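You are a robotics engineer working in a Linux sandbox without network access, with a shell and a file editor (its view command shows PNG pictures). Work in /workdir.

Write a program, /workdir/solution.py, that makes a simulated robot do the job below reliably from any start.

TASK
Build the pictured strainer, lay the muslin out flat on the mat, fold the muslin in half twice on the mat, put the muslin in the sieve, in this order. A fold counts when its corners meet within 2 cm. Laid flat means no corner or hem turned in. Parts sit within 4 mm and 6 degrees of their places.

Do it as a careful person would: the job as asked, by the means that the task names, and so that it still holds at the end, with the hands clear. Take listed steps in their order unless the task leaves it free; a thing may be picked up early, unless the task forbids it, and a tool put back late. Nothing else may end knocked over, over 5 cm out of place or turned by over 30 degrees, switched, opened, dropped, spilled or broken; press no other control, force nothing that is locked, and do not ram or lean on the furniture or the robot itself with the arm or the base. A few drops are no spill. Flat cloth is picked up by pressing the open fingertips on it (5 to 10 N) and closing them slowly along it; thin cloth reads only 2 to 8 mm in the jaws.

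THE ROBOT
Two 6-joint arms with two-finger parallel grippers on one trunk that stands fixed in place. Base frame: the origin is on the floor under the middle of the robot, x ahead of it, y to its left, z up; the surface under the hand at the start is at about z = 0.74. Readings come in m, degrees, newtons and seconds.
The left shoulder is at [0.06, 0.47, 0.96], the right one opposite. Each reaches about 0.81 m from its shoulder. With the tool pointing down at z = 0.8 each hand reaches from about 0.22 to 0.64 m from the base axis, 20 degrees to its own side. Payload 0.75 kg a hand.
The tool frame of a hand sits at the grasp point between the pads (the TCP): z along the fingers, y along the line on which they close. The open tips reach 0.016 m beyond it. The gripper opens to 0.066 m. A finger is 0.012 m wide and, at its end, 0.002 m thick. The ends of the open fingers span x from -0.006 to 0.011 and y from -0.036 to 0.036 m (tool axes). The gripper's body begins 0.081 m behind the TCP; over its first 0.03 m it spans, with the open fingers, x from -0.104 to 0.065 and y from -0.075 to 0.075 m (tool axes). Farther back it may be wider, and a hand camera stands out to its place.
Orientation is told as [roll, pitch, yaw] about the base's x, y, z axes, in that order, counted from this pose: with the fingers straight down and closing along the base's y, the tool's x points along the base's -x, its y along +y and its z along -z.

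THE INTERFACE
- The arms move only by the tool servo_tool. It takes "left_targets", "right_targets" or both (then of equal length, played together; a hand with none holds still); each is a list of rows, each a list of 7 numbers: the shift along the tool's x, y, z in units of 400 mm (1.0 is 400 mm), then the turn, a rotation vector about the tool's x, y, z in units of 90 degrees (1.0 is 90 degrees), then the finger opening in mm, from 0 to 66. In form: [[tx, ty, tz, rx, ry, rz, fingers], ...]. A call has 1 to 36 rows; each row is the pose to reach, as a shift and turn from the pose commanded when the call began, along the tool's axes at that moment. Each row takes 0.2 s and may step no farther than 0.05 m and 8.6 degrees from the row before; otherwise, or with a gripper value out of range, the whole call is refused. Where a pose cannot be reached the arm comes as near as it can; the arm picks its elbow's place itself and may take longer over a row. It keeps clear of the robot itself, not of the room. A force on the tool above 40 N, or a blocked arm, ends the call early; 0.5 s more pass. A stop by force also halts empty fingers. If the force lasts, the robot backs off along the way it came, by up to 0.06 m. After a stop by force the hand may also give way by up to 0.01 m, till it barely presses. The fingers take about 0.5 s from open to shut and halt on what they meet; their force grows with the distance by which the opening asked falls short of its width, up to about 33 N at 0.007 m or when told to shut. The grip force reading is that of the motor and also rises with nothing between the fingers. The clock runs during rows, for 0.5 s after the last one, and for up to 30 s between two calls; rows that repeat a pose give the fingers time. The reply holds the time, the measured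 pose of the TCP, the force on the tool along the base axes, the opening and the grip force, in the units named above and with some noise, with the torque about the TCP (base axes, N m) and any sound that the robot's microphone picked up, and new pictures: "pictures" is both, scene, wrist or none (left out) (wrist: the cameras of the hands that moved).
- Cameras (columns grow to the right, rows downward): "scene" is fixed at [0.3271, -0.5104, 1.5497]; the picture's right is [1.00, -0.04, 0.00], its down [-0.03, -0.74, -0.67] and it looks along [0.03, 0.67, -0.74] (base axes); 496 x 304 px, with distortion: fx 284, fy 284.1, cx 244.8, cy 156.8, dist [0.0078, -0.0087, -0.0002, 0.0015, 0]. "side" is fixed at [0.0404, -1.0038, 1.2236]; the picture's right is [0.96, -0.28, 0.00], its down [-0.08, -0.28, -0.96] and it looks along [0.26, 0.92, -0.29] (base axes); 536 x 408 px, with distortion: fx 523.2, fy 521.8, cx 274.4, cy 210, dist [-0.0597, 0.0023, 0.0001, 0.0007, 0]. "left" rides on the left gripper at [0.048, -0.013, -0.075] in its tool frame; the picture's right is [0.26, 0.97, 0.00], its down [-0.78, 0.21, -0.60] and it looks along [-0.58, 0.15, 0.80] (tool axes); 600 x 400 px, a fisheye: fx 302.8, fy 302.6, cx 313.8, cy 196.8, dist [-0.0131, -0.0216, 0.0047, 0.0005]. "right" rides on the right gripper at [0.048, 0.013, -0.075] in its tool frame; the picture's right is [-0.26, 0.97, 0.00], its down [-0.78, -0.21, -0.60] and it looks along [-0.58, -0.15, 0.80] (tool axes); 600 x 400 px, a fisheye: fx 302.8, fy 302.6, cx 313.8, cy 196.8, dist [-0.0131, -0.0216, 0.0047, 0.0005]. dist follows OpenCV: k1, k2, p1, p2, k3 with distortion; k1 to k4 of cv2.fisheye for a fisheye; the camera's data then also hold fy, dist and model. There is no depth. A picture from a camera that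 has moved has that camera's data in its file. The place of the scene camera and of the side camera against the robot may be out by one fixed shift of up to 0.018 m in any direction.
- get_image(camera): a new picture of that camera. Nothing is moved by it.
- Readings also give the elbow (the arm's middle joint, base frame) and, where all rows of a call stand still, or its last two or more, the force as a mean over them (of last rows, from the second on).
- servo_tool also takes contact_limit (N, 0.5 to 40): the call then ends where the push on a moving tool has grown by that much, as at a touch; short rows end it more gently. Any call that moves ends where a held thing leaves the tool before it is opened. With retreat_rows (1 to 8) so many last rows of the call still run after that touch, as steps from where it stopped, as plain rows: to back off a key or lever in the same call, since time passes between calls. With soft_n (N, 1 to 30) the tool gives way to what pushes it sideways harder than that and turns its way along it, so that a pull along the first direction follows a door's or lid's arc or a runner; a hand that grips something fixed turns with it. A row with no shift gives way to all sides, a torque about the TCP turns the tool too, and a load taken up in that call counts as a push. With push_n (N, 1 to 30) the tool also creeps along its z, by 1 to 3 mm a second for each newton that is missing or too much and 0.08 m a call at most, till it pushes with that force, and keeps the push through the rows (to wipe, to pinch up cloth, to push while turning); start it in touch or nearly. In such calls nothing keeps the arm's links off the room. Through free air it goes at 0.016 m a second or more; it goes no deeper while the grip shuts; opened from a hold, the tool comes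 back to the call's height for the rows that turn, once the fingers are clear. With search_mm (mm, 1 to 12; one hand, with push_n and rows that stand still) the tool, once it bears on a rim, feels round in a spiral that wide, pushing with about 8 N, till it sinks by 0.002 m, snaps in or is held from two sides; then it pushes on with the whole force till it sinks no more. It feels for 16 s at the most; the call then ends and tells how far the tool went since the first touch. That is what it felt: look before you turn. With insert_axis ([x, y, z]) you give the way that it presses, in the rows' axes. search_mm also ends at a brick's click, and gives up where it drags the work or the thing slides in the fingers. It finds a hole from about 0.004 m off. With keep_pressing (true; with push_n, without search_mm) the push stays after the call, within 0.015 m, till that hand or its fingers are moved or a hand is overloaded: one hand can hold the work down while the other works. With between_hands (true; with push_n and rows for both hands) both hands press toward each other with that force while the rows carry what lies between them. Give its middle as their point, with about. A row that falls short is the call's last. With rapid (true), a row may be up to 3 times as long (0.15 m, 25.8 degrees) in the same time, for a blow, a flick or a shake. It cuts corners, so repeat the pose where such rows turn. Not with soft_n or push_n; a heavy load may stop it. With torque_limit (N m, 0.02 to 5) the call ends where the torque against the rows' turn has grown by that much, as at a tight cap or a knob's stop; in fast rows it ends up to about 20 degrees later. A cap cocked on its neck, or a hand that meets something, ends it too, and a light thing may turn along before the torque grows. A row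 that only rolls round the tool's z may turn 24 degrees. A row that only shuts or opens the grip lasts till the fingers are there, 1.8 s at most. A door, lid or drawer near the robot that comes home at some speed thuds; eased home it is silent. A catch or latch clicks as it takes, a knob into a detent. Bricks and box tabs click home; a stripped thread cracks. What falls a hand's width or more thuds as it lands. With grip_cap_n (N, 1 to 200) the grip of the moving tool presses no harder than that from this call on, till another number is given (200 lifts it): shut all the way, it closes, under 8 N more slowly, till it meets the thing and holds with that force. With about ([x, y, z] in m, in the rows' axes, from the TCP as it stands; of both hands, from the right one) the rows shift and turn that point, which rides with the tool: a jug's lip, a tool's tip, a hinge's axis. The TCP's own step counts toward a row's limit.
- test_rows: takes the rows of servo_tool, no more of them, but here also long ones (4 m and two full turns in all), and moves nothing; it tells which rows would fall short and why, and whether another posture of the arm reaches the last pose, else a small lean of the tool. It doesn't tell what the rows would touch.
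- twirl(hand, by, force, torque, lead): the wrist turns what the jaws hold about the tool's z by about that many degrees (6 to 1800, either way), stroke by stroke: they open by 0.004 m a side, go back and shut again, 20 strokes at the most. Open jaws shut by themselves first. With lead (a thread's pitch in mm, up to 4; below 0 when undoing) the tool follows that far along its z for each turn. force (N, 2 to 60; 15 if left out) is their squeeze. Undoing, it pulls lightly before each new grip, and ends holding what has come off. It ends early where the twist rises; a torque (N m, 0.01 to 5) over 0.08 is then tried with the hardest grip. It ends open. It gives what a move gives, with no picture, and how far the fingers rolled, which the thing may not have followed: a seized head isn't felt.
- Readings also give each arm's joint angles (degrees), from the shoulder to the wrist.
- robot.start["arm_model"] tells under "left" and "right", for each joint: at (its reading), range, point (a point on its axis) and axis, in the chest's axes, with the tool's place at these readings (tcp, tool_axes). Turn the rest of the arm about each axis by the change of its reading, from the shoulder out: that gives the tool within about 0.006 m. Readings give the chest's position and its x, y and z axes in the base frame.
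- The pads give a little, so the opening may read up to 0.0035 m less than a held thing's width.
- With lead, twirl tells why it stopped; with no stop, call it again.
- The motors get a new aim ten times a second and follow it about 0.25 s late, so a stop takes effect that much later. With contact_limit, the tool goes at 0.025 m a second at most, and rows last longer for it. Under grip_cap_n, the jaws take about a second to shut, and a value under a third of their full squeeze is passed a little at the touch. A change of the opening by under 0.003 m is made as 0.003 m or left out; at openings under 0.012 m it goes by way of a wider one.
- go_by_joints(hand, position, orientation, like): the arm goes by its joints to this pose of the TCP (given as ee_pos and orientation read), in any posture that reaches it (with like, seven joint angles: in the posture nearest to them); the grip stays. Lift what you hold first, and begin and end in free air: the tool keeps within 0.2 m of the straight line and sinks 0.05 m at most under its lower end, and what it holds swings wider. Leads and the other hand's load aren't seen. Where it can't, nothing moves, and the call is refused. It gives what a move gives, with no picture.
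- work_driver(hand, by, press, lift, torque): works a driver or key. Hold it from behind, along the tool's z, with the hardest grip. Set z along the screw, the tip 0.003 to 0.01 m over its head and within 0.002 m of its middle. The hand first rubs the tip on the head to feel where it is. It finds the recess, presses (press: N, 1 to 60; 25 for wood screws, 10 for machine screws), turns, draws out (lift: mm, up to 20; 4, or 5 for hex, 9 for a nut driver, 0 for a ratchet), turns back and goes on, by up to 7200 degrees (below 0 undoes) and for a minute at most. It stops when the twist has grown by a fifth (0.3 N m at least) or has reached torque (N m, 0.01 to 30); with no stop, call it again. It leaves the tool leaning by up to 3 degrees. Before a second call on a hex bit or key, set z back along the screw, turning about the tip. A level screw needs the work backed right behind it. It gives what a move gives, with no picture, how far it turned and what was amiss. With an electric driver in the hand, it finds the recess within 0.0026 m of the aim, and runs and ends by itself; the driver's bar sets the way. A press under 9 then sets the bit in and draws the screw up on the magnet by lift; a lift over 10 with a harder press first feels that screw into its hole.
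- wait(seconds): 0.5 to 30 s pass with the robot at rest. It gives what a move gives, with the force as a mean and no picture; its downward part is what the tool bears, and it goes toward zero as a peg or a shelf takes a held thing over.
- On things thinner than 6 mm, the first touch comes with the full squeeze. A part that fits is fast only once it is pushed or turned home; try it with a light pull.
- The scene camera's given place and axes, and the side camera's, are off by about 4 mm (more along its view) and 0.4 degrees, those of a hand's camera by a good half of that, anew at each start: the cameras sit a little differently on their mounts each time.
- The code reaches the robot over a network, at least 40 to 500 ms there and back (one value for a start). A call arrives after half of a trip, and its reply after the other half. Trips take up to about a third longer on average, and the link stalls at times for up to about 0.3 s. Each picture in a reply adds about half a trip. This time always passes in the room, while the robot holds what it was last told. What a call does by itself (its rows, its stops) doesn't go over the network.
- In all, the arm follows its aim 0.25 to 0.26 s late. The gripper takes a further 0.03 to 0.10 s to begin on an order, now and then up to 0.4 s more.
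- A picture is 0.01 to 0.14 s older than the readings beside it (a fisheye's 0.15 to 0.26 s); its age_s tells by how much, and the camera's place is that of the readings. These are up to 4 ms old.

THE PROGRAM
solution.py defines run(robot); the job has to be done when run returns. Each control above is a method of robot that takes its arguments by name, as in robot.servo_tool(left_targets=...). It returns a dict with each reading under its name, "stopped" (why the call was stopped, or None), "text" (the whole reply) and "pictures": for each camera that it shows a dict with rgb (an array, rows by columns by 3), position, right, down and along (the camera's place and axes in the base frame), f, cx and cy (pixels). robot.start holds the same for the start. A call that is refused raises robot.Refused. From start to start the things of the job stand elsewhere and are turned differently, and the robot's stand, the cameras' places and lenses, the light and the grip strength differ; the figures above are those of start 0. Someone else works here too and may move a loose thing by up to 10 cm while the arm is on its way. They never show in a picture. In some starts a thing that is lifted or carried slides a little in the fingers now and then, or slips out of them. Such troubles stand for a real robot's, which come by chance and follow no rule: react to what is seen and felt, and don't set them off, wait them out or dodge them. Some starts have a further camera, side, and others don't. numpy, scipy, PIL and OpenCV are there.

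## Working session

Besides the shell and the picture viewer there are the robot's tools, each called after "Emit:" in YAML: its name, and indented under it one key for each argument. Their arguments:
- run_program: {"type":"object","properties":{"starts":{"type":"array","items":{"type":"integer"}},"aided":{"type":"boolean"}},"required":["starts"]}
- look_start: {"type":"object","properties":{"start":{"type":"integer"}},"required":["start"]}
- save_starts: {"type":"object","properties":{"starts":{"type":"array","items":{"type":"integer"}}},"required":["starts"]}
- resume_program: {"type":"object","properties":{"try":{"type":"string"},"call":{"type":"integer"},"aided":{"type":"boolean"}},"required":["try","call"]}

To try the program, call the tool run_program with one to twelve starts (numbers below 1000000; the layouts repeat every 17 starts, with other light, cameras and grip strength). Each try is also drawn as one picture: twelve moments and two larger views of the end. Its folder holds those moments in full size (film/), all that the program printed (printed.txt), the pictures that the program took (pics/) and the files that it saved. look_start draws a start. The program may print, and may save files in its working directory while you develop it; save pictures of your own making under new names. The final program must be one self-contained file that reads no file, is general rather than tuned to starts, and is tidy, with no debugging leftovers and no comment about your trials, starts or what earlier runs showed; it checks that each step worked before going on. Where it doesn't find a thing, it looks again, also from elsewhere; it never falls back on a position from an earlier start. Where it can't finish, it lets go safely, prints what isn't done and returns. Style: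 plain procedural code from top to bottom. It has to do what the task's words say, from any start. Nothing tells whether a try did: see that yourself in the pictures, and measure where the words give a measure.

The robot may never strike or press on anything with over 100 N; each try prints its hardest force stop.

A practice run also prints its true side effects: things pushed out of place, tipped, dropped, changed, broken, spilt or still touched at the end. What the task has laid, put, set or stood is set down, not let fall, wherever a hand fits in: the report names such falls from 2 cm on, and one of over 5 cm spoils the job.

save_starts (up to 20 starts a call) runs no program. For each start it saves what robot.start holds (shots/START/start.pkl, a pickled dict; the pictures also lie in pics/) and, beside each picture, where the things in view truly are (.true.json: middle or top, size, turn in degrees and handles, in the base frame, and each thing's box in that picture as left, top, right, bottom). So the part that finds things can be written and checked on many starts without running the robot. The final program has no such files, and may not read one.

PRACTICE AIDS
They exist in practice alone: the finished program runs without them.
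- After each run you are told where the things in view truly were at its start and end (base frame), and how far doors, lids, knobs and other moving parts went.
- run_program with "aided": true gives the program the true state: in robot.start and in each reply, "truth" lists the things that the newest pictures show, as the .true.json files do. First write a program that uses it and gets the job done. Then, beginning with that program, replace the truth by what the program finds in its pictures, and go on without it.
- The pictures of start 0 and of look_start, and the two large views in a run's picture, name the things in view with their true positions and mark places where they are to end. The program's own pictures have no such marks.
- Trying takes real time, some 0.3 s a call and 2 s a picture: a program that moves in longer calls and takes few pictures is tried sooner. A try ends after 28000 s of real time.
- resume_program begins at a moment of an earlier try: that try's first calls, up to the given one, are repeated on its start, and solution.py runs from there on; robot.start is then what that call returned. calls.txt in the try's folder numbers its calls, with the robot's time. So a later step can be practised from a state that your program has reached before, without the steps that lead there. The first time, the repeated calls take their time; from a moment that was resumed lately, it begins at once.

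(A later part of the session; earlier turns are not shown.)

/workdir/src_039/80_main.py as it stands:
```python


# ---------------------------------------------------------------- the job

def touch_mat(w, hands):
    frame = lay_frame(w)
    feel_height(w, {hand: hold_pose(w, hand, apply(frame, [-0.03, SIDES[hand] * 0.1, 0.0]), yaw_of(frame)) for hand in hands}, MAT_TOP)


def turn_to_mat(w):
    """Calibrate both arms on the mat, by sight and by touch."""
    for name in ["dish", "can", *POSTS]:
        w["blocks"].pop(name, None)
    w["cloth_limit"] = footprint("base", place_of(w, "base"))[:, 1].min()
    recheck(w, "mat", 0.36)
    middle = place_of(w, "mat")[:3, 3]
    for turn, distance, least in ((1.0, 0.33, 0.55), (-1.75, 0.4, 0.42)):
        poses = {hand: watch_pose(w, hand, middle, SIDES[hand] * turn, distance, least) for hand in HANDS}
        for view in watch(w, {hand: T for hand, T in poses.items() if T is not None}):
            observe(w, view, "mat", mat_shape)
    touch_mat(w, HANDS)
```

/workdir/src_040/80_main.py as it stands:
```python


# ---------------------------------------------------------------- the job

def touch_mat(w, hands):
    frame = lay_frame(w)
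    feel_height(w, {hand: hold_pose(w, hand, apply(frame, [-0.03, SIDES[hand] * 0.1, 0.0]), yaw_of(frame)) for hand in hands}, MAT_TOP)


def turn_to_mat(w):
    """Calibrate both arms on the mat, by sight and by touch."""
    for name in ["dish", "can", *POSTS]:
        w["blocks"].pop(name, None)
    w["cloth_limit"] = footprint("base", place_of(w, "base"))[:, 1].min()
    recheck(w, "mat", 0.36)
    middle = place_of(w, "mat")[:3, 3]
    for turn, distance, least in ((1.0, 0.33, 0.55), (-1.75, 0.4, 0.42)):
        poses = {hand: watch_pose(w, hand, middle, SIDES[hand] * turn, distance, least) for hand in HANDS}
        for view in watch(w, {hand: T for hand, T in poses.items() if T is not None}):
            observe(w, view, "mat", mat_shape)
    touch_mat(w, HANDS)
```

```bash
cd /workdir && wc -l src/*.py && cat mk && cat t23.py && cat hooks.py
```

```text
   101 src/10_geom.py
   262 src/20_arm.py
   175 src/30_vision.py
   104 src/35_filter.py
   161 src/40_space.py
    51 src/45_map.py
   130 src/50_things.py
   145 src/52_find.py
   279 src/55_build.py
   187 src/60_cloth.py
   188 src/63_pinch.py
   247 src/65_handle.py
   335 src/70_fold.py
    87 src/80_main.py
  2452 total
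#!/bin/bash
cat src/[1-8]*.py devc.py "$@" dev.py > solution.py && python3 -c "import ast;ast.parse(open('solution.py').read())"

def run(robot):
    w = aided_start(robot); w["_until"] = 680; sv = w["true_sieve"]
    assume(w, "sieve", upright(*sv["centre"][:2], sv["centre"][2] + .017, rad(sv["yaw"])), .002, .0004, .02)
    home = place_of(w, "mat")[:3, 3]
    try:
        serve_muslin(w); print("SERVED")
        if _NOW["t"] < 420:
            fetch_from_sieve(w, look_into_sieve(w)[0]); w["_until"] = 700; serve_muslin(w); print("SERVED")
    except GiveUp as e: print("GIVEUP", e)
    if not w["left to do"]: restore_mat(w, home + [.025, -.025, 0] * np.array(w["var"] % 2))
    stand_clear(w)

def begin_fold(w, n, way, extra):
    if w.get("true_corners") is None: w["_n"] = 0; return
    c = w["true_corners"].copy(); o = np.argsort(c @ way); w["_n"], w["_way"], w["_c0"] = n, way, c
    if n == 1:
        print("SIDE", extra); w["_up"], w["_low"] = (sorted(p, key=lambda i: -c[i, 1]) for p in (o[2:], o[:2]))
        print("F0 upper z", (c[w["_up"], 2] * 1e3 - 744).round(), "lower z", (c[w["_low"], 2] * 1e3 - 744).round(), "hems", np.linalg.norm(c[w["_up"][0]] - c[w["_up"][1]]).round(3), np.linalg.norm(c[w["_low"][0]] - c[w["_low"][1]]).round(3), "open", w["open"])
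    else:
        w["_goal"] = extra; pairs_state(w, "before")
def ends_state(w, ends):
    if w.get("_n"): print("lower est-true", [((ends[h]["corner"] - w["true_corners"][i]) @ np.c_[ends[h]["way"], ends[h]["aside"]] * 1e3).round() for h, i in zip(HANDS, w["_low"])])
def pairs_state(w, tag):
    c = w["true_corners"]; way = w["_way"]; I = lambda v: "%4.0f%4.0f%3.0f" % tuple(v * 1e3); flat = lambda p: p * [1, 1, 0] + UP * .744
    up, low = w["_up"], w["_low"]
    if w["_n"] == 1:
        ac = np.cross(UP, way); ac *= np.sign(ac[1])
        print("F1 %-9s" % tag, " | ".join(I(np.array([way, s * ac, UP]) @ (c[u] - flat(c[l]))) + " lz%3.0f d%3.0f" % (c[l, 2] * 1e3 - 744, np.linalg.norm(c[u] - c[l]) * 1e3) for u, l, s in zip(up, low, (1, -1))), "| lower", c[low, :2].tolist(), "%.3f" % np.linalg.norm(c[low[0]] - c[low[1]]))
    else:
        r = int(way[1] < 0); ac = np.cross(UP, way); F = np.array([way, ac * np.sign(ac @ w["open_side"]), UP]); o = flat(c[low[r]])
        d = np.linalg.norm(c[:, None] - c[None], axis=2).max(); d2 = np.linalg.norm(c[:, None, :2] - c[None, :, :2], axis=2).max()
        print("F2 %-9s L2%s | U2%s | U1%s | L1%s | spread %.0f planar %.0f" % (tag, I(F @ (c[low[r]] - w["_goal"])), I(F @ (c[up[r]] - o)), I(F @ (c[up[1 - r]] - o)), I(F @ (c[low[1 - r]] - o)), d * 1e3, d2 * 1e3))
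_cloth_state = cloth_state
def cloth_state(w, tag=""):
    if "truth" not in w["reply"]: return
    w.setdefault("true_corners", None); c = _cloth_state(w, tag)
    if w.get("_n"): pairs_state(w, tag)
    return c
def corner_map(w, view, end):
    N = 180; g = np.stack(np.meshgrid(np.linspace(.045, -.045, N), np.linspace(-.045, .045, N), indexing="ij"), -1)
    P = end["corner"] + g[..., :1] * end["way"] + g[..., 1:] * end["aside"]; v = dict(view, camera=camera_pose(w, view))
    uv = pixels(v, P.reshape(-1, 3)).reshape(N, N, 2).astype(np.float32); im = cv2.remap(v["rgb"], uv[..., 0], uv[..., 1], cv2.INTER_CUBIC).astype(float)
    im = np.ascontiguousarray((255 * np.clip(im / np.percentile(im[..., 0], 97), 0, 1.03) ** 2.5 / 1.1).astype(np.uint8))
    U = lambda p: (int(((p - end["corner"]) @ end["aside"] + .045) * 2000), int((.045 - (p - end["corner"]) @ end["way"]) * 2000))
    cv2.drawMarker(im, (90, 90), (0, 200, 0), cv2.MARKER_CROSS, 9); cv2.circle(im, U(beyond(end, *foremost_corner(end))), 3, (255, 0, 0), 1)
    for t in truth(w, "muslin"):
        for i, p in enumerate(t["own_corners"]): cv2.drawMarker(im, U(np.array(p)), (255, 0, 255) if i in w["_up"] else (0, 90, 255), cv2.MARKER_TILTED_CROSS, 7)
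    cv2.putText(im, "%d %s F%d" % (len(_LOG), view["hand"][0], w.get("_n", 0)), (3, 12), 0, .4, (255, 255, 0), 1); _SHOTS.append(im)
    cv2.imwrite("corners.png", np.hstack(_SHOTS[-12:])[..., ::-1])
def sieve_pat(w, T, way):
    T = shifted(T, .012 * way + .006 * UP); come_over(w, {"left": raised(T, .01)}, {"left": [0.]}); touch_down(w, {"left": T}); rise(w, ["left"], .07); cloth_state(w, "patted")
_search = search_cloth
def search_cloth(w):
    c = _search(w); checkpoint(w, "seen")
    if _NOW["t"] > w.get("_until", 1e9) - 170 * (w.get("_n", 0) == 0) and w.get("_n", 0) < 2: raise GiveUp("LATE")
    return c
_lay_flat = lay_flat
def lay_flat(w):
    w["_n"] = 0; return _lay_flat(w)
```

```bash
cd /workdir && cat src/60_cloth.py src/63_pinch.py
```

```text
# ---------------------------------------------------------------- seeing the muslin

SIDE = 0.24


def cloth_cells(w, view):
    """Which cells show muslin in this view, and which can be judged at all."""
    colour, seen = overhead(without_surroundings(w, view), MAT_TOP + 0.001)
    mat = place_of(w, "mat")
    on_mat, off_mat = covered(mat, MAT_HALF - 0.005, MAT_HALF - 0.005), ~covered(mat, MAT_HALF + 0.005, MAT_HALF + 0.005)
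    red, blueness = colour[..., 0], colour[..., 2] - colour[..., 0]
    if (seen & off_mat).sum() < 200:
        blue, table_red = 60.0, 180.0
    else:
        blue = np.percentile(blueness[seen & off_mat], 65)
        table_red = np.median(red[seen & off_mat & (blueness > 0.6 * blue)])
    dark = table_red / 1.36
    if (seen & on_mat).sum() > 2000:
        dark = min(np.percentile(red[seen & on_mat], 15) * 1.05, dark * 1.15)
    white = np.percentile(red[seen], 99.5) if seen.any() else 255.0
    pale = blueness < 0.42 * blue
    bright = red > dark + max(0.4 * (white - dark), 0.2 * dark)
    cloth = np.where(on_mat, bright, pale & np.where(off_mat, red > 0.6 * dark, bright))
    arm = cv2.dilate((red < 0.6 * dark).astype(np.uint8), disc(2)) > 0
    beside = MAP_XY[..., 1] < w["cloth_limit"]
    return cloth, seen & ~arm & beside & (on_mat | (table_red < 232) & (MAP_XY[..., 0] > TABLE_EDGE))


def find_cloth(w, views):
    """The muslin's outline as all these views agree on it, or None."""
    votes = [cloth_cells(w, view) for view in views]
    judged = np.any([seen for _, seen in votes], 0)
    mask = tidy(np.all([cloth | ~seen for cloth, seen in votes], 0) & judged)
    for area, points in patches(mask):
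        cells = tuple(np.round((points - MAP_START) / CELL).astype(int).T)
        cut = cv2.dilate(np.pad(~judged, 1, constant_values=True).astype(np.uint8), disc(3))[1:-1, 1:-1][cells] > 0
        if 0.08 < area / SIDE ** 2 < 1.25 and cut.mean() < 0.45 and np.ptp(points, axis=0).max() < 1.6 * SIDE:
            return {"outline": evenly(points), "share": area / SIDE ** 2, "cut": points[cut],
                    "middle": np.r_[middle_of(points), MAT_TOP]}
    return None


def middle_of(points):
    moments = cv2.moments(points.astype(np.float32))
    return np.array([moments["m10"], moments["m01"]]) / moments["m00"]


def evenly(points, step=0.002):
    """A closed outline, smoothed and cut into equal steps."""
    points = sum(np.roll(points, k, 0) for k in (-1, 0, 1)) / 3
    closed = np.vstack([points, points[:1]])
    length = np.r_[0, np.cumsum(np.linalg.norm(np.diff(closed, axis=0), axis=1))]
    return np.stack([np.interp(np.arange(0, length[-1], step), length, closed[:, k]) for k in (0, 1)], 1)


def fit_line(points):
    """A point on the best line, its direction along the points' order, and their scatter about it."""
    middle = points.mean(0)
    _, sizes, axes = np.linalg.svd(points - middle, full_matrices=False)
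    return middle, axes[0] * np.sign(axes[0] @ (points[-1] - points[0])), sizes[1] / np.sqrt(len(points))


def cross2(a, b):
    return a[..., 0] * b[..., 1] - a[..., 1] * b[..., 0]


def jutting_points(cloth):
    """The places where the outline juts out, each with the way into the cloth and how much it is like a true corner."""
    outline, found = cloth["outline"], []
    before, after = unit(outline - np.roll(outline, 9, 0)), unit(np.roll(outline, -9, 0) - outline)
    turn = np.arctan2(cross2(before, after), (before * after).sum(1))
    for k in np.flatnonzero((turn > 0.45) & (turn >= np.max([np.roll(turn, k) for k in range(-9, 10)], 0))):
        if len(cloth["cut"]) and np.linalg.norm(cloth["cut"] - outline[k], axis=1).min() < 0.008:
            continue
        _, first, rough_first = fit_line(np.roll(outline, -k, 0)[-20:-2])
        _, second, rough_second = fit_line(np.roll(outline, -k, 0)[3:21])
        angle = np.arctan2(cross2(first, second), first @ second)
        likeness = np.exp(-((angle - np.pi / 2) / 0.4) ** 2 - (max(rough_first, rough_second) / 0.003) ** 2
                          - (max(angle - turn[k], 0) / 0.5) ** 2)
        found.append({"point": np.r_[outline[k], MAT_TOP], "inward": bearing(after[k] - before[k] + second - first),
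                      "turn": turn[k], "likeness": likeness, "index": k})
    return found


def four_sides(cloth):
    """The corners of the four-sided figure that fits the outline best, counter-clockwise, and the outline's worst miss."""
    outline = cloth["outline"]
    corners = cv2.boxPoints(cv2.minAreaRect(outline.astype(np.float32))).astype(float)
    corners = corners if cross2(corners[1] - corners[0], corners[2] - corners[1]) > 0 else corners[::-1]
    for _ in range(2):
        sides = np.roll(corners, -1, 0) - corners
        depth = cross2(unit(sides), outline[:, None] - corners)
        along = ((outline[:, None] - corners) * sides).sum(2) / (sides ** 2).sum(1)
        lines = []
        for k in range(4):
            own = (np.abs(depth).argmin(1) == k) & (np.abs(along[:, k] - 0.5) < 0.4)
            if own.sum() < 8:
                return corners, 1.0
            lines.append(fit_line(outline[own][np.argsort(along[own, k])])[:2])
        corners = np.array([a + u * cross2(b - a, v) / cross2(u, v) for (a, u), (b, v) in zip(lines[-1:] + lines, lines)])
    depth = cross2(unit(np.roll(corners, -1, 0) - corners), outline[:, None] - corners)
    missing = np.linalg.norm(outline[:, None] - corners, axis=2).min(0)
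    return corners, max(np.abs(depth.min(1)).max(), 0.7 * missing.max())


def corner_gaps(cloth):
    """The corners of the whole square that fits the outline best, and how far the outline falls short of each."""
    corners = four_sides(cloth)[0]
    spokes = ((corners - corners.mean(0)) @ [1, 1j] * (-1j) ** np.arange(4)).sum()
    ideal = (SIDE + 0.002) / np.sqrt(2) * spokes / abs(spokes) * 1j ** np.arange(4)
    ideal = np.c_[corners.mean(0) + np.c_[ideal.real, ideal.imag], np.full(4, MAT_TOP)]
    return ideal, np.array([max(-depth_in(cloth, corner), 0.0) for corner in ideal])


def side_lengths(corners):
    return np.linalg.norm(np.roll(corners, -1, 0) - corners, axis=1)


def depth_in(cloth, point):
    """How far a point lies inside the muslin's outline."""
    return cv2.pointPolygonTest(1000 * cloth["outline"].astype(np.float32), (1000 * point[0], 1000 * point[1]), True) / 1000


def on_mat_by(w, point):
    """How far a point lies inside the mat's edge."""
    return MAT_HALF - np.abs(apply(inv(place_of(w, "mat")), [point[0], point[1], MAT_TOP])[:2]).max()


def corners_of(cloth):
    return np.c_[four_sides(cloth)[0], np.full(4, MAT_TOP)]


def bluntness(cloth):
    """How far the outline falls short of each corner of its own four-sided figure."""
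    return np.array([max(-depth_in(cloth, corner), 0.0) for corner in corners_of(cloth)])


def lies_flat(cloth, leeway):
    """Whether the outline is the muslin's whole square, with no corner blunter than `leeway`."""
    return (cloth["share"] > 1.0 and side_lengths(corners_of(cloth)).min() > SIDE - 0.007
            and corner_gaps(cloth)[1].max() < leeway + 0.004 and bluntness(cloth).max() < leeway)


def has_folds(cloth, count):
    """Whether the outline is that of the muslin folded in half once, or twice."""
    corners, miss = four_sides(cloth)
    over = np.sort(side_lengths(corners)) - (SIDE / 2, SIDE / 2, SIDE / count, SIDE / count)
    return miss < 0.015 and over.min() > -0.016 and over.max() < 0.021


def look_at_cloth(w, target):
    """Find the muslin near the target, with both cameras if both hands reach there."""
    views, mat_seen = [], on_mat_by(w, target) < 0
    loosen(w, "mat", 0.004, 0.025)
    for turn, distance in ((1.75, 0.42), (0.2, 0.38), (-1.0, 0.38)):
        poses = {hand: watch_pose(w, hand, target, -SIDES[hand] * turn, distance, 0.42 if turn > 1 else 0.0) for hand in HANDS}
        if turn < 1 or target[1] < -0.15 or poses["left"] is None:
            poses["left"] = park(w, "left")
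        if poses["right"] is None:
            poses["right"] = park(w, "right")
        new = watch(w, poses)
        views += new
        mat_seen = any([observe(w, view, "mat", mat_shape) for view in new]) or mat_seen
        if not mat_seen and len(views) > 1:
            mat_seen = locate(w, "mat", views, MAT_TOP, 0.0004)
        cloth = find_cloth(w, views)
        if cloth is not None and len(cloth["cut"]) < 8:
            break
        if cloth is not None:
            target = cloth["middle"]
    return cloth


def search_cloth(w):
    """Find the muslin: on the mat or where the hands last left it, else anywhere on the free part of the table."""
    mat = place_of(w, "mat")[:3, 3]
    beside = [np.r_[x, y, MAT_TOP] for x, y in ((0.52, -0.22), (0.34, -0.26), (0.46, -0.46), (0.6, 0.02))]
    first = [mat] if w["on_mat"] else []
    for target in first + beside + [mat]:
        cloth = look_at_cloth(w, target)
        if cloth is not None:
            w["on_mat"] = on_mat_by(w, cloth["middle"]) > -0.04
            print("seen", round(cloth["share"], 3), four_sides(cloth)[1], side_lengths(four_sides(cloth)[0]), "gaps", (corner_gaps(cloth)[1] * 1e3).round(), (bluntness(cloth) * 1e3).round(), len(cloth["cut"])); cloth_state(w, "seen")  # DEV
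            return cloth
    raise GiveUp("cannot find the muslin")


# ---------------------------------------------------------------- pinching the muslin
# A style tells where the outer and the inner finger start and where they meet, counted inward from the muslin's edge,
# and how much lower the outer one stands. A scoop sweeps the outer finger along the mat against the inner one, and
# takes all layers by a short tab; a ridge has both fingers on the cloth, and gathers its top layer alone.

SCOOP, RIDGE = (-0.007, 0.021, 0.021, 0.0016), (0.006, 0.048, 0.027, 0.0)
PINCH_PUSH, HEM_INSET = 7.0, 0.008


def level_pose(w, hand, spot, yaw, tilt):
    """The most upright pose with both fingertips on the spot, tipped by the rotation vector `tilt`, and its cost; or None."""
    for pitch in sorted(np.radians(np.arange(-50, 51, 5)), key=abs):
        T = raised(at_tip(rot(tilt) @ tool_axes(yaw, pitch), spot), 0.006 * abs(np.sin(pitch)))
        if fits(w, hand, T, 0.006) and fits(w, hand, raised(T, 0.04), 0.006):
            return (pitch / 0.6) ** 2 + 0.1 * wrap(yaw - outward(w, hand, spot)) ** 2, T
    return None


def grasps_at(w, hand, edge, way, style):
    """The ways for a hand to pinch in this style from the edge point inward along `way`: its poses open and shut."""
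    outer, inner, meet, lower = style
    spot = edge + (outer + inner) / 2 * way
    spot[2] = (MAT_TOP if on_mat_by(w, edge + inner * way) > 0 else TABLE) + 0.001
    level = (on_mat_by(w, edge + outer * way) > 0) == (spot[2] > MAT_TOP)
    tilt = np.cross(way, UP) * lower / (inner - outer) * (1.0 if level else 0.4)
    return [{"hand": hand, "cost": cost, "way": way, "style": style, "pose": T,
             "held": shifted(T, (meet - (outer + inner) / 2) * way)}
            for cost, T in filter(None, (level_pose(w, hand, spot, bearing(way) + flip, tilt) for flip in (-np.pi / 2, np.pi / 2)))]


def closing_pose(grasp, opening):
    return between(grasp["held"], grasp["pose"], opening / opening_for(grasp))


def on_one_level(w, edge, way, style):
    """Whether the mat's edge leaves the fingers free to close in this style."""
    outer, inner = (on_mat_by(w, edge + far * way) for far in style[:2])
    return max(outer, inner) < -0.006 or inner > 0.006 and outer > (0.001 if style[0] > 0 else -0.016)


def edge_grasps(w, hand, cloth, point, way, style):
    """The ways for a hand to pinch the muslin's edge near a point, closing along `way`."""
    for aside in sorted(np.arange(-0.024, 0.025, 0.002), key=abs):
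        track = [point + aside * np.cross(UP, way) + far * way for far in np.arange(-0.01, 0.02, 0.001)]
        edge = next((spot for spot in track if depth_in(cloth, spot) > 0.0005), None)
        if edge is None or depth_in(cloth, edge + style[1] * way) < HEM_INSET:
            continue
        for extra, own in enumerate([style] + [(*np.add(RIDGE[:3], deeper), 0.0) for deeper in np.arange(0.0, 0.035, 0.006)]):
            if on_one_level(w, edge, way, own):
                return [dict(grasp, cost=grasp["cost"] + 20 * abs(aside) + 0.6 * extra + (extra > 0))
                        for grasp in grasps_at(w, hand, edge, way, own)]
        break
    return []


def widened(grasp):
    """The grasp to try where this one came up empty."""
    outer, inner, meet, lower = grasp["style"]
    more = min(0.012 if outer < 0 else 0.016, 0.065 - (inner - outer))
    out, along = (0.15 * more, 0.85 * more) if outer < 0 else (more / 2, 0.0)
    style, way = (outer - out, inner + more - out, meet + along, lower), grasp["way"]
    axes = rot(np.cross(way, UP) * (lower / (inner - outer + more) - lower / (inner - outer))) @ grasp["pose"][:3, :3]
    return dict(grasp, style=style, pose=at_tip(axes, tip_of(grasp["pose"]) + (more / 2 - out) * way),
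                held=at_tip(axes, tip_of(grasp["held"]) + along * way))


def opening_for(grasp):
    return 1000 * (grasp["style"][1] - grasp["style"][0])


def holds_cloth(w, hand):
    return w[hand]["opening"] > 0.0008


def close_on_cloth(w, grasps):
    """Press the open fingertips down, close them slowly, and lift a little."""
    touch_down(w, {hand: grasp["pose"] for hand, grasp in grasps.items()})
    press(w, PINCH_PUSH, {hand: [opening_for(grasp)] for hand, grasp in grasps.items()})
    for h, g in grasps.items(): print('pressed', h, g["style"], miss_of(w, h, g["pose"], TIP) * 1e3, w[h]['force'], np.degrees(split_turn(w[h], g["pose"])).round())  # DEV
    goals, grips = {}, {}
    for hand, grasp in grasps.items():
        grips[hand] = [*np.linspace(opening_for(grasp), 13.0, 6), 0.0, 0.0, 0.0]
        sunk = miss_of(w, hand, grasp["pose"], TIP)[2]
        goals[hand] = [raised(closing_pose(grasp, grip), sunk) for grip in grips[hand][1:7]]
    if not move_hands(w, goals, step=0.012, grip=grips, forces=dict.fromkeys(grasps, -PINCH_PUSH * UP)):
        press(w, PINCH_PUSH, dict.fromkeys(grasps, [0.0] * 2))
    for h, g in grasps.items(): print('shut', h, w[h]['opening'], miss_of(w, h, g["held"], TIP) * 1e3, w[h]['force'])  # DEV
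    for _ in range(3):
        if move_hands(w, {hand: [raised(grasp["held"], 0.025)] for hand, grasp in grasps.items()}, step=0.012, grip=0.0):
            break
    print('lifted', [w[h]['opening'] for h in grasps])  # DEV
    regain_aims(w, grasps)


def in_turns(w, tasks):
    """Deal out tasks, each a dict with its hand and pose: two at a time where there is room for both hands."""
    tasks = list(tasks)
    while tasks:
        first = tasks.pop(0)
        partners = [k for k, task in enumerate(tasks) if task["hand"] != first["hand"]
                    and clearance(w, {own["hand"]: own["pose"] for own in (first, task)}) > 0.005]
        yield {task["hand"]: task for task in [first] + [tasks.pop(k) for k in partners[:1]]}


def park_others(w, hands):
    for hand in HANDS:
        if hand not in hands and np.linalg.norm(miss_of(w, hand, park(w, hand))) > 0.03:
            travel(w, {hand: park(w, hand)})


def come_over(w, poses, grips):
    """Bring these hands down to just above their poses, with the other one out of the way."""
    park_others(w, poses)
    travel(w, {hand: raised(T, 0.08) for hand, T in poses.items()}, {hand: [raised(T, 0.014)] for hand, T in poses.items()},
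           grip=grips, learn=True)


def pinch(w, grasps, again=True):
    """Take the muslin with these grasps, and again with wider ones where they come up empty; tell whether all hold it."""
    come_over(w, {hand: grasp["pose"] for hand, grasp in grasps.items()},
              {hand: [opening_for(grasp)] for hand, grasp in grasps.items()})
    close_on_cloth(w, grasps)
    empty = {hand: widened(grasp) for hand, grasp in grasps.items() if not holds_cloth(w, hand)}
    if again and empty and clearance(w, {hand: grasp["pose"] for hand, grasp in empty.items()}) > 0:
        grasps.update(empty)
        move_hands(w, {hand: [raised(grasp["pose"], 0.016)] for hand, grasp in empty.items()},
                   grip={hand: [opening_for(grasp)] for hand, grasp in empty.items()})
        close_on_cloth(w, empty)
    if all(holds_cloth(w, hand) for hand in grasps):
        return True
    w["missed_at"] += [tip_of(grasp["held"]) for hand, grasp in grasps.items() if not holds_cloth(w, hand)]
    move_hands(w, {hand: [raised(grasp["held"], 0.003)] for hand, grasp in grasps.items()}, step=0.012)
    let_go(w, {hand: -grasp["way"] for hand, grasp in grasps.items()})
    return False


def carry(w, routes, step):
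    """Take the muslin along the routes; if it slips, go on with what is still held. Tell whether it all arrived."""
    if not move_hands(w, routes, step=step) and any(holds_cloth(w, hand) for hand in routes):
        regain_aims(w, routes)
        move_hands(w, {hand: route[-1:] for hand, route in routes.items()}, step=step)
    return all(holds_cloth(w, hand) for hand in routes)


def let_go(w, aways, stroke=0.03, force=0.0, poses=None, opening=16.0):
    """Open the fingers and stroke them off the muslin, each hand its own way, so that the tab it held lies down."""
    poses = poses or {hand: tool(w, hand) for hand in aways}
    set_grips(w, aways, min(opening, 16.0))
    ends = {}
    for hand, away in aways.items():
        steps = [shifted(poses[hand], share * stroke * away) for share in (1.0, 0.75, 0.5, 0.25, 0.0)]
        ends[hand] = next((T for T in steps if fits(w, hand, T, 0.002)), steps[-1])
    for goals, options in (({hand: [T] for hand, T in ends.items()}, {"step": 0.008, "forces": dict.fromkeys(ends, -force * UP)}),
                           ({hand: [raised(T, 0.07)] for hand, T in ends.items()}, {})):
        for _ in range(3):
            if move_hands(w, goals, grip=opening, **options):
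                break
        print("stroked", *[(h, miss_of(w, h, goals[h][0], TIP) * 1e3, w[h]["force"]) for h in goals]) if options else 0  # DEV


def hand_at(w, point):
    return "left" if point[1] > place_of(w, "mat")[1, 3] else "right"


def drag_task(w, point, shift, along):
    """The nearer hand's pose to draw this point by the shift, its fingers' broad side along `along`; or None."""
    for hand in sorted(HANDS, key=lambda hand: hand != hand_at(w, point)):
        way = outward(w, hand, point)
        for yaw in (way + wrap(bearing(along) - way, np.pi), way):
            T = hold_pose(w, hand, point + shift / 2, yaw, margin=0.015)
            if T is not None:
                return {"hand": hand, "pose": shifted(T, 0.002 * UP - shift / 2), "shift": shift}
    return None


def drag(w, drags, push=3.0):
    """Press the shut fingertips on each point and draw it along; a drag is given as to `drag_task`."""
    for tasks in in_turns(w, filter(None, (drag_task(w, *own) for own in drags))):
        poses = {hand: task["pose"] for hand, task in tasks.items()}
        come_over(w, poses, dict.fromkeys(tasks, [0.0]))
        touch_down(w, poses)
        goals = {hand: [shifted(tool(w, hand), task["shift"])] for hand, task in tasks.items()}
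        move_hands(w, goals, step=0.005, forces={hand: push * (0.7 * unit(task["shift"]) - UP) for hand, task in tasks.items()})
        for h in tasks: print("dragged", h, (tasks[h]["shift"] * 1e3).round(), (miss_of(w, h, goals[h][0], TIP) * 1e3).round(1), w[h]["force"][2])  # DEV
        rise(w, tasks, 0.04)
        cloth_state(w, "dragged")  # DEV
```

```bash
cd /workdir && cat src/65_handle.py src/80_main.py
```

```text
# ---------------------------------------------------------------- laying the muslin out

IRON = 2.5
SMOOTHING, SMOOTH_PUSH = (0.001, 0.059, 0.059, -0.002), 4.0


def is_near(jut, points):
    return float(any(np.linalg.norm((jut["point"] - point)[:2]) < 0.05 for point in points))


def trail_route(w, hand, T):
    """Poses that lift the muslin from the pinch at T and trail it down across the mat, toward the hand's side; or None."""
    along, yaw = np.array([0.0, SIDES[hand], 0.0]), split_turn(w[hand], T)[2]
    for nearer in np.arange(0.0, 0.1, 0.015):
        middle = place_of(w, "mat")[:3, 3] + [-0.6 * nearer, -0.025, 0.0]
        points = [tip_of(T) + UP * 0.25, middle + (nearer - 0.13) * along + UP * (0.35 - nearer),
                  middle + (nearer - 0.13) * along + UP * (0.27 - nearer), middle + 0.09 * along + UP * 0.05,
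                  middle + 0.12 * along + UP * 0.006]
        route = [hold_pose(w, hand, point, yaw) for point in points]
        if all(step is not None for step in route):
            return route
    return None


def trail_out(w, grasp, route):
    """Pinch the muslin with one hand, and take it along its trail route."""
    hand = grasp["hand"]
    if pinch(w, {hand: grasp}):
        carry(w, {hand: route}, 0.035)
        w.update(held_at=[], missed_at=[], on_mat=True)
        let_go(w, {hand: np.array([0.0, SIDES[hand], 0.0])})


def draw_out(w, cloth, style):
    """Lift the muslin by one point of its outline, and lay it out lengthwise over the mat."""
    options = [(jut["turn"] + 2 * jut["likeness"] - 0.3 * (grasp["cost"] + skew ** 2) - is_near(jut, w["missed_at"])
                + 2 * (style == RIDGE) * is_near(jut, w["held_at"]) + w["chance"].uniform(0, 0.2), grasp)
               for hand in HANDS for jut in jutting_points(cloth) for skew in (0.0, 0.5, -0.5)
               for grasp in edge_grasps(w, hand, cloth, jut["point"], heading(jut["inward"] + skew), style)]
    for _, grasp in sorted(options, key=lambda option: -option[0]):
        route = trail_route(w, grasp["hand"], grasp["held"])
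        if route is not None:
            trail_out(w, grasp, route)
            break


def lay_frame(w):
    """Where the muslin is to lie: on the mat, turned and shifted a little toward where the hands reach its corners best."""
    mat = place_of(w, "mat")
    yaw = wrap(yaw_of(mat), np.pi / 2)
    turn = np.clip(0.4 * yaw, -0.14, 0.14)
    return upright(*mat[:3, 3], yaw - turn) @ pose(p=[0.0, 0.1 * abs(turn) - 0.017, 0.0])


def lay_route(w, hand, plan, grasp, width, run_up=0.0):
    """A hand's poses from holding the muslin up, `width` from the other hand, to having trailed it down; or None."""
    inset = abs(cross2(plan["span"], tip_of(grasp["held"]) - plan["pair"][hand]["point"]))
    end = SIDE / 2 - min(inset, 0.025) if plan["hem"] else 0.07
    across = min(width / 2, 0.116) - (hand == "right") * width
    yaw = split_turn(w[hand], grasp["held"])[2] + plan["swing"]
    route = [hold_pose(w, hand, apply(lay_frame(w), [plan["way"] * (end - behind), across, height]), yaw)
             for behind, height in ((0.27 + run_up, 0.27), (0.235 + run_up, 0.19), (0.065 + run_up / 2, 0.045), (0.0, 0.003))]
    if any(T is None or abs(split_turn(w[hand], T)[2] - yaw) > 1 for T in route):
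        return None
    return route if not run_up or tip_of(route[0])[0] > TABLE_EDGE - 0.027 else None


def plan_spread(w, cloth, pair, hem):
    """How both hands pinch these two points and lay the muslin down, the same side up; or None."""
    span = pair["left"]["point"] - pair["right"]["point"]
    plan = {"pair": pair, "hem": hem, "span": unit(span), "swing": wrap(yaw_of(lay_frame(w)) + np.pi / 2 - bearing(span)),
            "way": np.sign(cross2(span, cloth["middle"] - pair["right"]["point"]))}
    options = {hand: [dict(grasp, cost=grasp["cost"] + 2 * (skew - 0.4) ** 2) for skew in (0.4, -0.4, 0.0, 0.8, 1.2, 1.57)
                      for grasp in edge_grasps(w, hand, cloth, pair[hand]["point"], -SIDES[hand] * heading(
                          bearing(span) - SIDES[hand] * plan["way"] * skew), pair[hand]["style"])] for hand in HANDS}
    tried = 0
    for both in sorted(((a, b) for a in options["left"] for b in options["right"]), key=lambda p: p[0]["cost"] + p[1]["cost"]):
        grasps = dict(zip(HANDS, both))
        held = {hand: grasp["held"] for hand, grasp in grasps.items()}
        if any(grasp.get("useless") for grasp in both) or clearance(w, held) < 0.006:
            continue
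        width = np.linalg.norm(tip_of(held["left"]) - tip_of(held["right"]))
        routes = {hand: lay_route(w, hand, plan, grasps[hand], width) for hand in HANDS}
        for hand in HANDS:
            grasps[hand]["useless"] = routes[hand] is None
        if all(routes.values()):
            routes = {hand: [raised(held[hand], 0.17)] + routes[hand] for hand in HANDS}
            if tightest(w, held, routes) > 0.003:
                return dict(plan, grasps=grasps, routes=routes, cost=both[0]["cost"] + both[1]["cost"] + 0.5 * plan["swing"] ** 2)
            tried += 1
            if tried > 4:
                break
    return None


def choose_spread(w, cloth):
    """The plan for the two points of the outline that are most like the ends of one hem, or None."""
    juts, outline, pairs = jutting_points(cloth), cloth["outline"], []
    for jut in juts:
        layered = 0.36 < cloth["share"] < 0.65 and len(w["held_at"]) and not is_near(jut, w["held_at"])
        jut["style"] = RIDGE if layered else SCOOP
    for first in juts:
        for second in juts:
            span = second["point"] - first["point"]
            length, count = np.linalg.norm(span), (second["index"] - first["index"]) % len(outline)
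            if length < 0.15 or count > len(outline) / 2:
                continue
            bulge = np.abs(cross2(unit(span), np.roll(outline, -first["index"], 0)[:count] - first["point"][:2])).max()
            hem = bulge < 0.018 and 0.19 < length < 0.262
            again = is_near(first, w["held_at"]) * is_near(second, w["held_at"])
            score = (first["likeness"] + second["likeness"] + 0.3 * (first["turn"] + second["turn"])
                     + 4 * length - 3 * (length > 0.27) + hem * (1 + 2 * max(first["likeness"], second["likeness"]))
                     - 4 * again - 0.7 * (is_near(first, w["missed_at"]) + is_near(second, w["missed_at"]))
                     + w["chance"].uniform(0, 0.2))
            if hem and cloth["share"] > 0.8:
                score += 3 * np.exp(-(min(length - SIDE, 0) / 0.012) ** 2) + 3.4 * again
            pairs += [(score, dict(zip(HANDS, pair)), hem) for pair in ((first, second), (second, first))
                      if pair[0]["point"][1] - pair[1]["point"][1] > -0.06]
    best = None
    for score, pair, hem in sorted(pairs, key=lambda pair: -pair[0]):
        if best is not None and score < best["score"]:
            break
        plan = plan_spread(w, cloth, pair, hem)
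        if plan is not None and (best is None or score - 0.3 * plan["cost"] > best["score"]):
            best = dict(plan, score=score - 0.3 * plan["cost"])
    return best


def hands_apart(w):
    return np.linalg.norm(tip_of(tool(w, "left")) - tip_of(tool(w, "right")))


def draw_taut(w, poses, step, most):
    """Move the hands apart from these poses until they lag, or are as far apart as the muslin allows."""
    along = tip_of(poses["left"]) - tip_of(poses["right"])
    for extra in np.arange(step, most - np.linalg.norm(along) + step / 2, step):
        move_hands(w, {hand: [shifted(poses[hand], SIDES[hand] * unit(along) * extra / 2)] for hand in HANDS}, step=0.012)
        lag = np.linalg.norm(along) + extra - hands_apart(w)
        print("stretch", round(hands_apart(w), 4), round(lag * 1e3, 1), w["left"]["opening"], w["right"]["opening"])  # DEV
        if lag > 0.007 or not all(holds_cloth(w, hand) for hand in HANDS):
            break


def spread_out(w, cloth, plan):
    """Lift the muslin with both hands, draw it taut, and trail it down on the mat."""
    grasps, routes = plan["grasps"], plan["routes"]
    if not pinch(w, grasps):
        return
    held = carry(w, {hand: routes[hand][:2] for hand in HANDS}, 0.035)
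    if held:
        draw_taut(w, {hand: routes[hand][1] for hand in HANDS}, 0.014 if plan["hem"] else 0.022,
                  SIDE - 0.008 if cloth["share"] > 0.75 else 1.15 * SIDE)
        plan["hem"] = hands_apart(w) < SIDE + 0.005 and (plan["hem"] or hands_apart(w) > 0.18)
        for run_up in (0.07, 0.05, 0.03, 0.0) if plan["hem"] else (0.0,):
            taut = {hand: lay_route(w, hand, plan, grasps[hand], hands_apart(w) - 0.004, run_up) for hand in HANDS}
            if all(taut.values()) and tightest(w, {hand: tool(w, hand) for hand in HANDS}, taut) > 0:
                routes = taut
                print("drag", run_up)  # DEV
                break
    cloth_state(w, "hanging")  # DEV
    held = carry(w, {hand: routes[hand][-4:] for hand in HANDS}, 0.024)
    cloth_state(w, "down")  # DEV
    w.update(held_at=[tip_of(tool(w, hand)) for hand in HANDS], missed_at=[])
    let_go(w, {hand: -rot(UP * plan["swing"]) @ grasps[hand]["way"] for hand in HANDS}, 0.036, IRON * held,
           {hand: routes[hand][-1] for hand in HANDS})


def smoothing_stroke(w, corner, inward):
    """The best way to pin the muslin near a corner with one finger and stroke out over it with the other, or None."""
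    options = []
    for hand in HANDS:
        for skew in (0.0, 0.35, -0.35, 0.65, -0.65):
            way = rot(UP * skew) @ inward
            options += [(grasp["cost"] + 2 * skew ** 2 + 0.2 * SIDES[hand] * inward[1], grasp)
                        for grasp in grasps_at(w, hand, corner + 0.009 * (inward - way), way, SMOOTHING)
                        if fits(w, hand, shifted(grasp["pose"], -0.008 * way), 0.006)]
    return min(options, key=lambda option: option[0])[1] if options else None


def smoothing_pose(grasp, opening):
    """The pose with the inner finger at its place and the outer one, this far off, just clear of the muslin."""
    tilt = SMOOTHING[3] * (1000 / max(opening, 14.0) - 1000 / opening_for(grasp))
    T = closing_pose(grasp, opening)
    return at_tip(rot(np.cross(grasp["way"], UP) * tilt) @ T[:3, :3], tip_of(T))


def smooth_corners(w, strokes):
    """Press the fingertips on the muslin and open them, so that the outer ones lay its corners down."""
    grips = [*np.linspace(12.0, 58.0, 8), OPEN]
    firsts = {hand: smoothing_pose(grasp, grips[0]) for hand, grasp in strokes.items()}
    come_over(w, firsts, dict.fromkeys(strokes, grips[:1]))
    touch_down(w, firsts)
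    goals = {hand: [raised(smoothing_pose(grasp, grip), miss_of(w, hand, firsts[hand], TIP)[2]) for grip in grips]
             for hand, grasp in strokes.items()}
    move_hands(w, goals, step=0.03, grip=dict.fromkeys(strokes, grips + [OPEN] * 3),
               forces={hand: -SMOOTH_PUSH * (UP + 0.5 * grasp["way"]) for hand, grasp in strokes.items()})
    print("smoothed", *[(h, miss_of(w, h, goals[h][-1], TIP) * 1e3, w[h]["force"]) for h in goals])  # DEV
    rise(w, strokes, 0.06)
    cloth_state(w, "smoothed")  # DEV


def mend_corners(w, cloth, stage):
    """Work on the corners that fall short: stroke them down first, then roll out those tucked under, then draw them out."""
    (corners, gaps), blunt = corner_gaps(cloth), bluntness(cloth)
    strokes, drags = [], []
    for corner, gap, own in zip(corners, gaps, blunt):
        inward = unit(corners.mean(0) - corner)
        edge = np.r_[min(cloth["outline"], key=lambda point: np.linalg.norm(point - corner[:2])), MAT_TOP]
        if stage == 0 and max(gap, own) > 0.006:
            strokes.append(smoothing_stroke(w, corner + (max(2 * own - 0.04, 0.0) - 0.002) * inward, inward))
        elif stage == 1 and own > 0.009:
            drags.append((edge + 0.007 * inward, (2 * own + 0.01) * inward, inward))
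        elif stage > 0 and gap > 0.006:
            drags.append((edge + 0.014 * inward, corner - edge - 0.004 * inward, inward))
    print("mend", stage, len(strokes), [(d[0][:2].round(3), (d[1][:2] * 1e3).round()) for d in drags])  # DEV
    for both in in_turns(w, filter(None, strokes)):
        smooth_corners(w, both)
    drag(w, drags)


def lay_flat(w):
    """Work on the muslin until it lies flat on the mat, and give its outline."""
    mends, near_misses = 0, 0
    for _ in range(40):
        cloth = search_cloth(w)
        corners, gaps = corner_gaps(cloth)
        on_mat = min(on_mat_by(w, corner) for corner in corners) > -0.01
        if on_mat and lies_flat(cloth, 0.007 if not mends else 0.0105 if near_misses < 4 else 0.0135):
            return cloth
        near_misses += cloth["share"] > 0.9 and not mends
        if on_mat and (mends == 2 or mends < 2 and cloth["share"] > 0.96 and gaps.max() < 0.032):
            mend_corners(w, cloth, mends)
            mends += 1
            continue
        mends = 0
        folded = w["on_mat"] and np.linalg.norm(cloth["outline"] - cloth["middle"][:2], axis=1).max() < 0.11
        in_reach = cloth["middle"][1] > place_of(w, "mat")[1, 3] - 0.2
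        plan = choose_spread(w, cloth) if in_reach and not folded and near_misses < 7 else None
        if plan: print("plan", round(plan["score"], 1), plan["hem"], plan["way"], round(plan["swing"], 1))  # DEV
        if plan:
            spread_out(w, cloth, plan)
        else:
            draw_out(w, cloth, RIDGE if folded else SCOOP)
            near_misses = 0
    raise GiveUp("the muslin does not lie flat")


# ---------------------------------------------------------------- the job

STEPS = ["build the strainer", "lay the muslin out flat", "fold it in half twice", "put it in the sieve"]


def touch_mat(w, hands):
    frame = lay_frame(w)
    feel_height(w, {hand: hold_pose(w, hand, apply(frame, [-0.03, SIDES[hand] * 0.1, 0.0]), yaw_of(frame)) for hand in hands}, MAT_TOP)


def turn_to_mat(w):
    """Calibrate both arms on the mat, by sight and by touch."""
    for name in ["dish", "can", *POSTS]:
        w["blocks"].pop(name, None)
    w["cloth_limit"] = footprint("base", place_of(w, "base"))[:, 1].min()
    recheck(w, "mat", 0.36)
    middle = place_of(w, "mat")[:3, 3]
    for turn, distance, least in ((1.0, 0.33, 0.55), (-1.75, 0.4, 0.42)):
        poses = {hand: watch_pose(w, hand, middle, SIDES[hand] * turn, distance, least) for hand in HANDS}
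        for view in watch(w, {hand: T for hand, T in poses.items() if T is not None}):
            observe(w, view, "mat", mat_shape)
    touch_mat(w, HANDS)


def serve_muslin(w):
    """Lay the muslin out, fold it twice and put it in the sieve; begin again wherever a step is seen to have failed."""
    for _ in range(6):
        w["left to do"] = STEPS[1:]
        cloth = lay_flat(w)
        print("FLAT")  # DEV
        w["left to do"] = STEPS[2:]
        if fold_first(w, cloth) and fold_second(w):
            print("FOLDED")  # DEV
            w["left to do"] = STEPS[3:]
            if put_in_sieve(w):
                w["left to do"] = []
                return
        print("AGAIN")  # DEV
    raise GiveUp("the folds do not come out true")


def restore_mat(w, home):
    """Slide the bare mat back if handling the muslin has shifted it."""
    for push in (9.0, 15.0):
        recheck(w, "mat", 0.36)
        middle = place_of(w, "mat")[:3, 3]
        print("mat off", (home - middle) * 1e3)  # DEV
        if np.linalg.norm(home - middle) < 0.03:
            break
        drag(w, [(middle, (home - middle) * [1, 1, 0], home - middle)], push)


def stand_clear(w):
    """Set down what a hand may still hold, and take both hands out of the way."""
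    regain_aims(w, HANDS)
    for hand in HANDS:
        if w[hand]["grip"] == 0 and holds_cloth(w, hand):
            T = tool(w, hand)
            move(w, hand, raised(T, MAT_TOP + 0.003 - tip_of(T)[2]), step=0.01, contact_limit=12.0)
            regain_aims(w, [hand])
            set_grips(w, [hand], 1000 * w[hand]["opening"] + 16)
            rise(w, [hand], 0.08)
    travel(w, {hand: park(w, hand) for hand in HANDS})


def run(robot):
    w = new_world(robot)
    w["left to do"] = STEPS
    try:
        regain_aims(w, HANDS)
        survey(w)
        touch_mat(w, ["left"])
        build_strainer(w)
        w["left to do"] = STEPS[1:]
        turn_to_mat(w)
        home = place_of(w, "mat")[:3, 3]
        serve_muslin(w)
        restore_mat(w, home)
    except (GiveUp, robot.Refused) as trouble:
        print("Stopped:", trouble)
    try:
        stand_clear(w)
    except (GiveUp, robot.Refused) as trouble:
        print("The hands could not be parked:", trouble)
    print("Not done: " + "; ".join(w["left to do"]) if w["left to do"] else "Done.")
```

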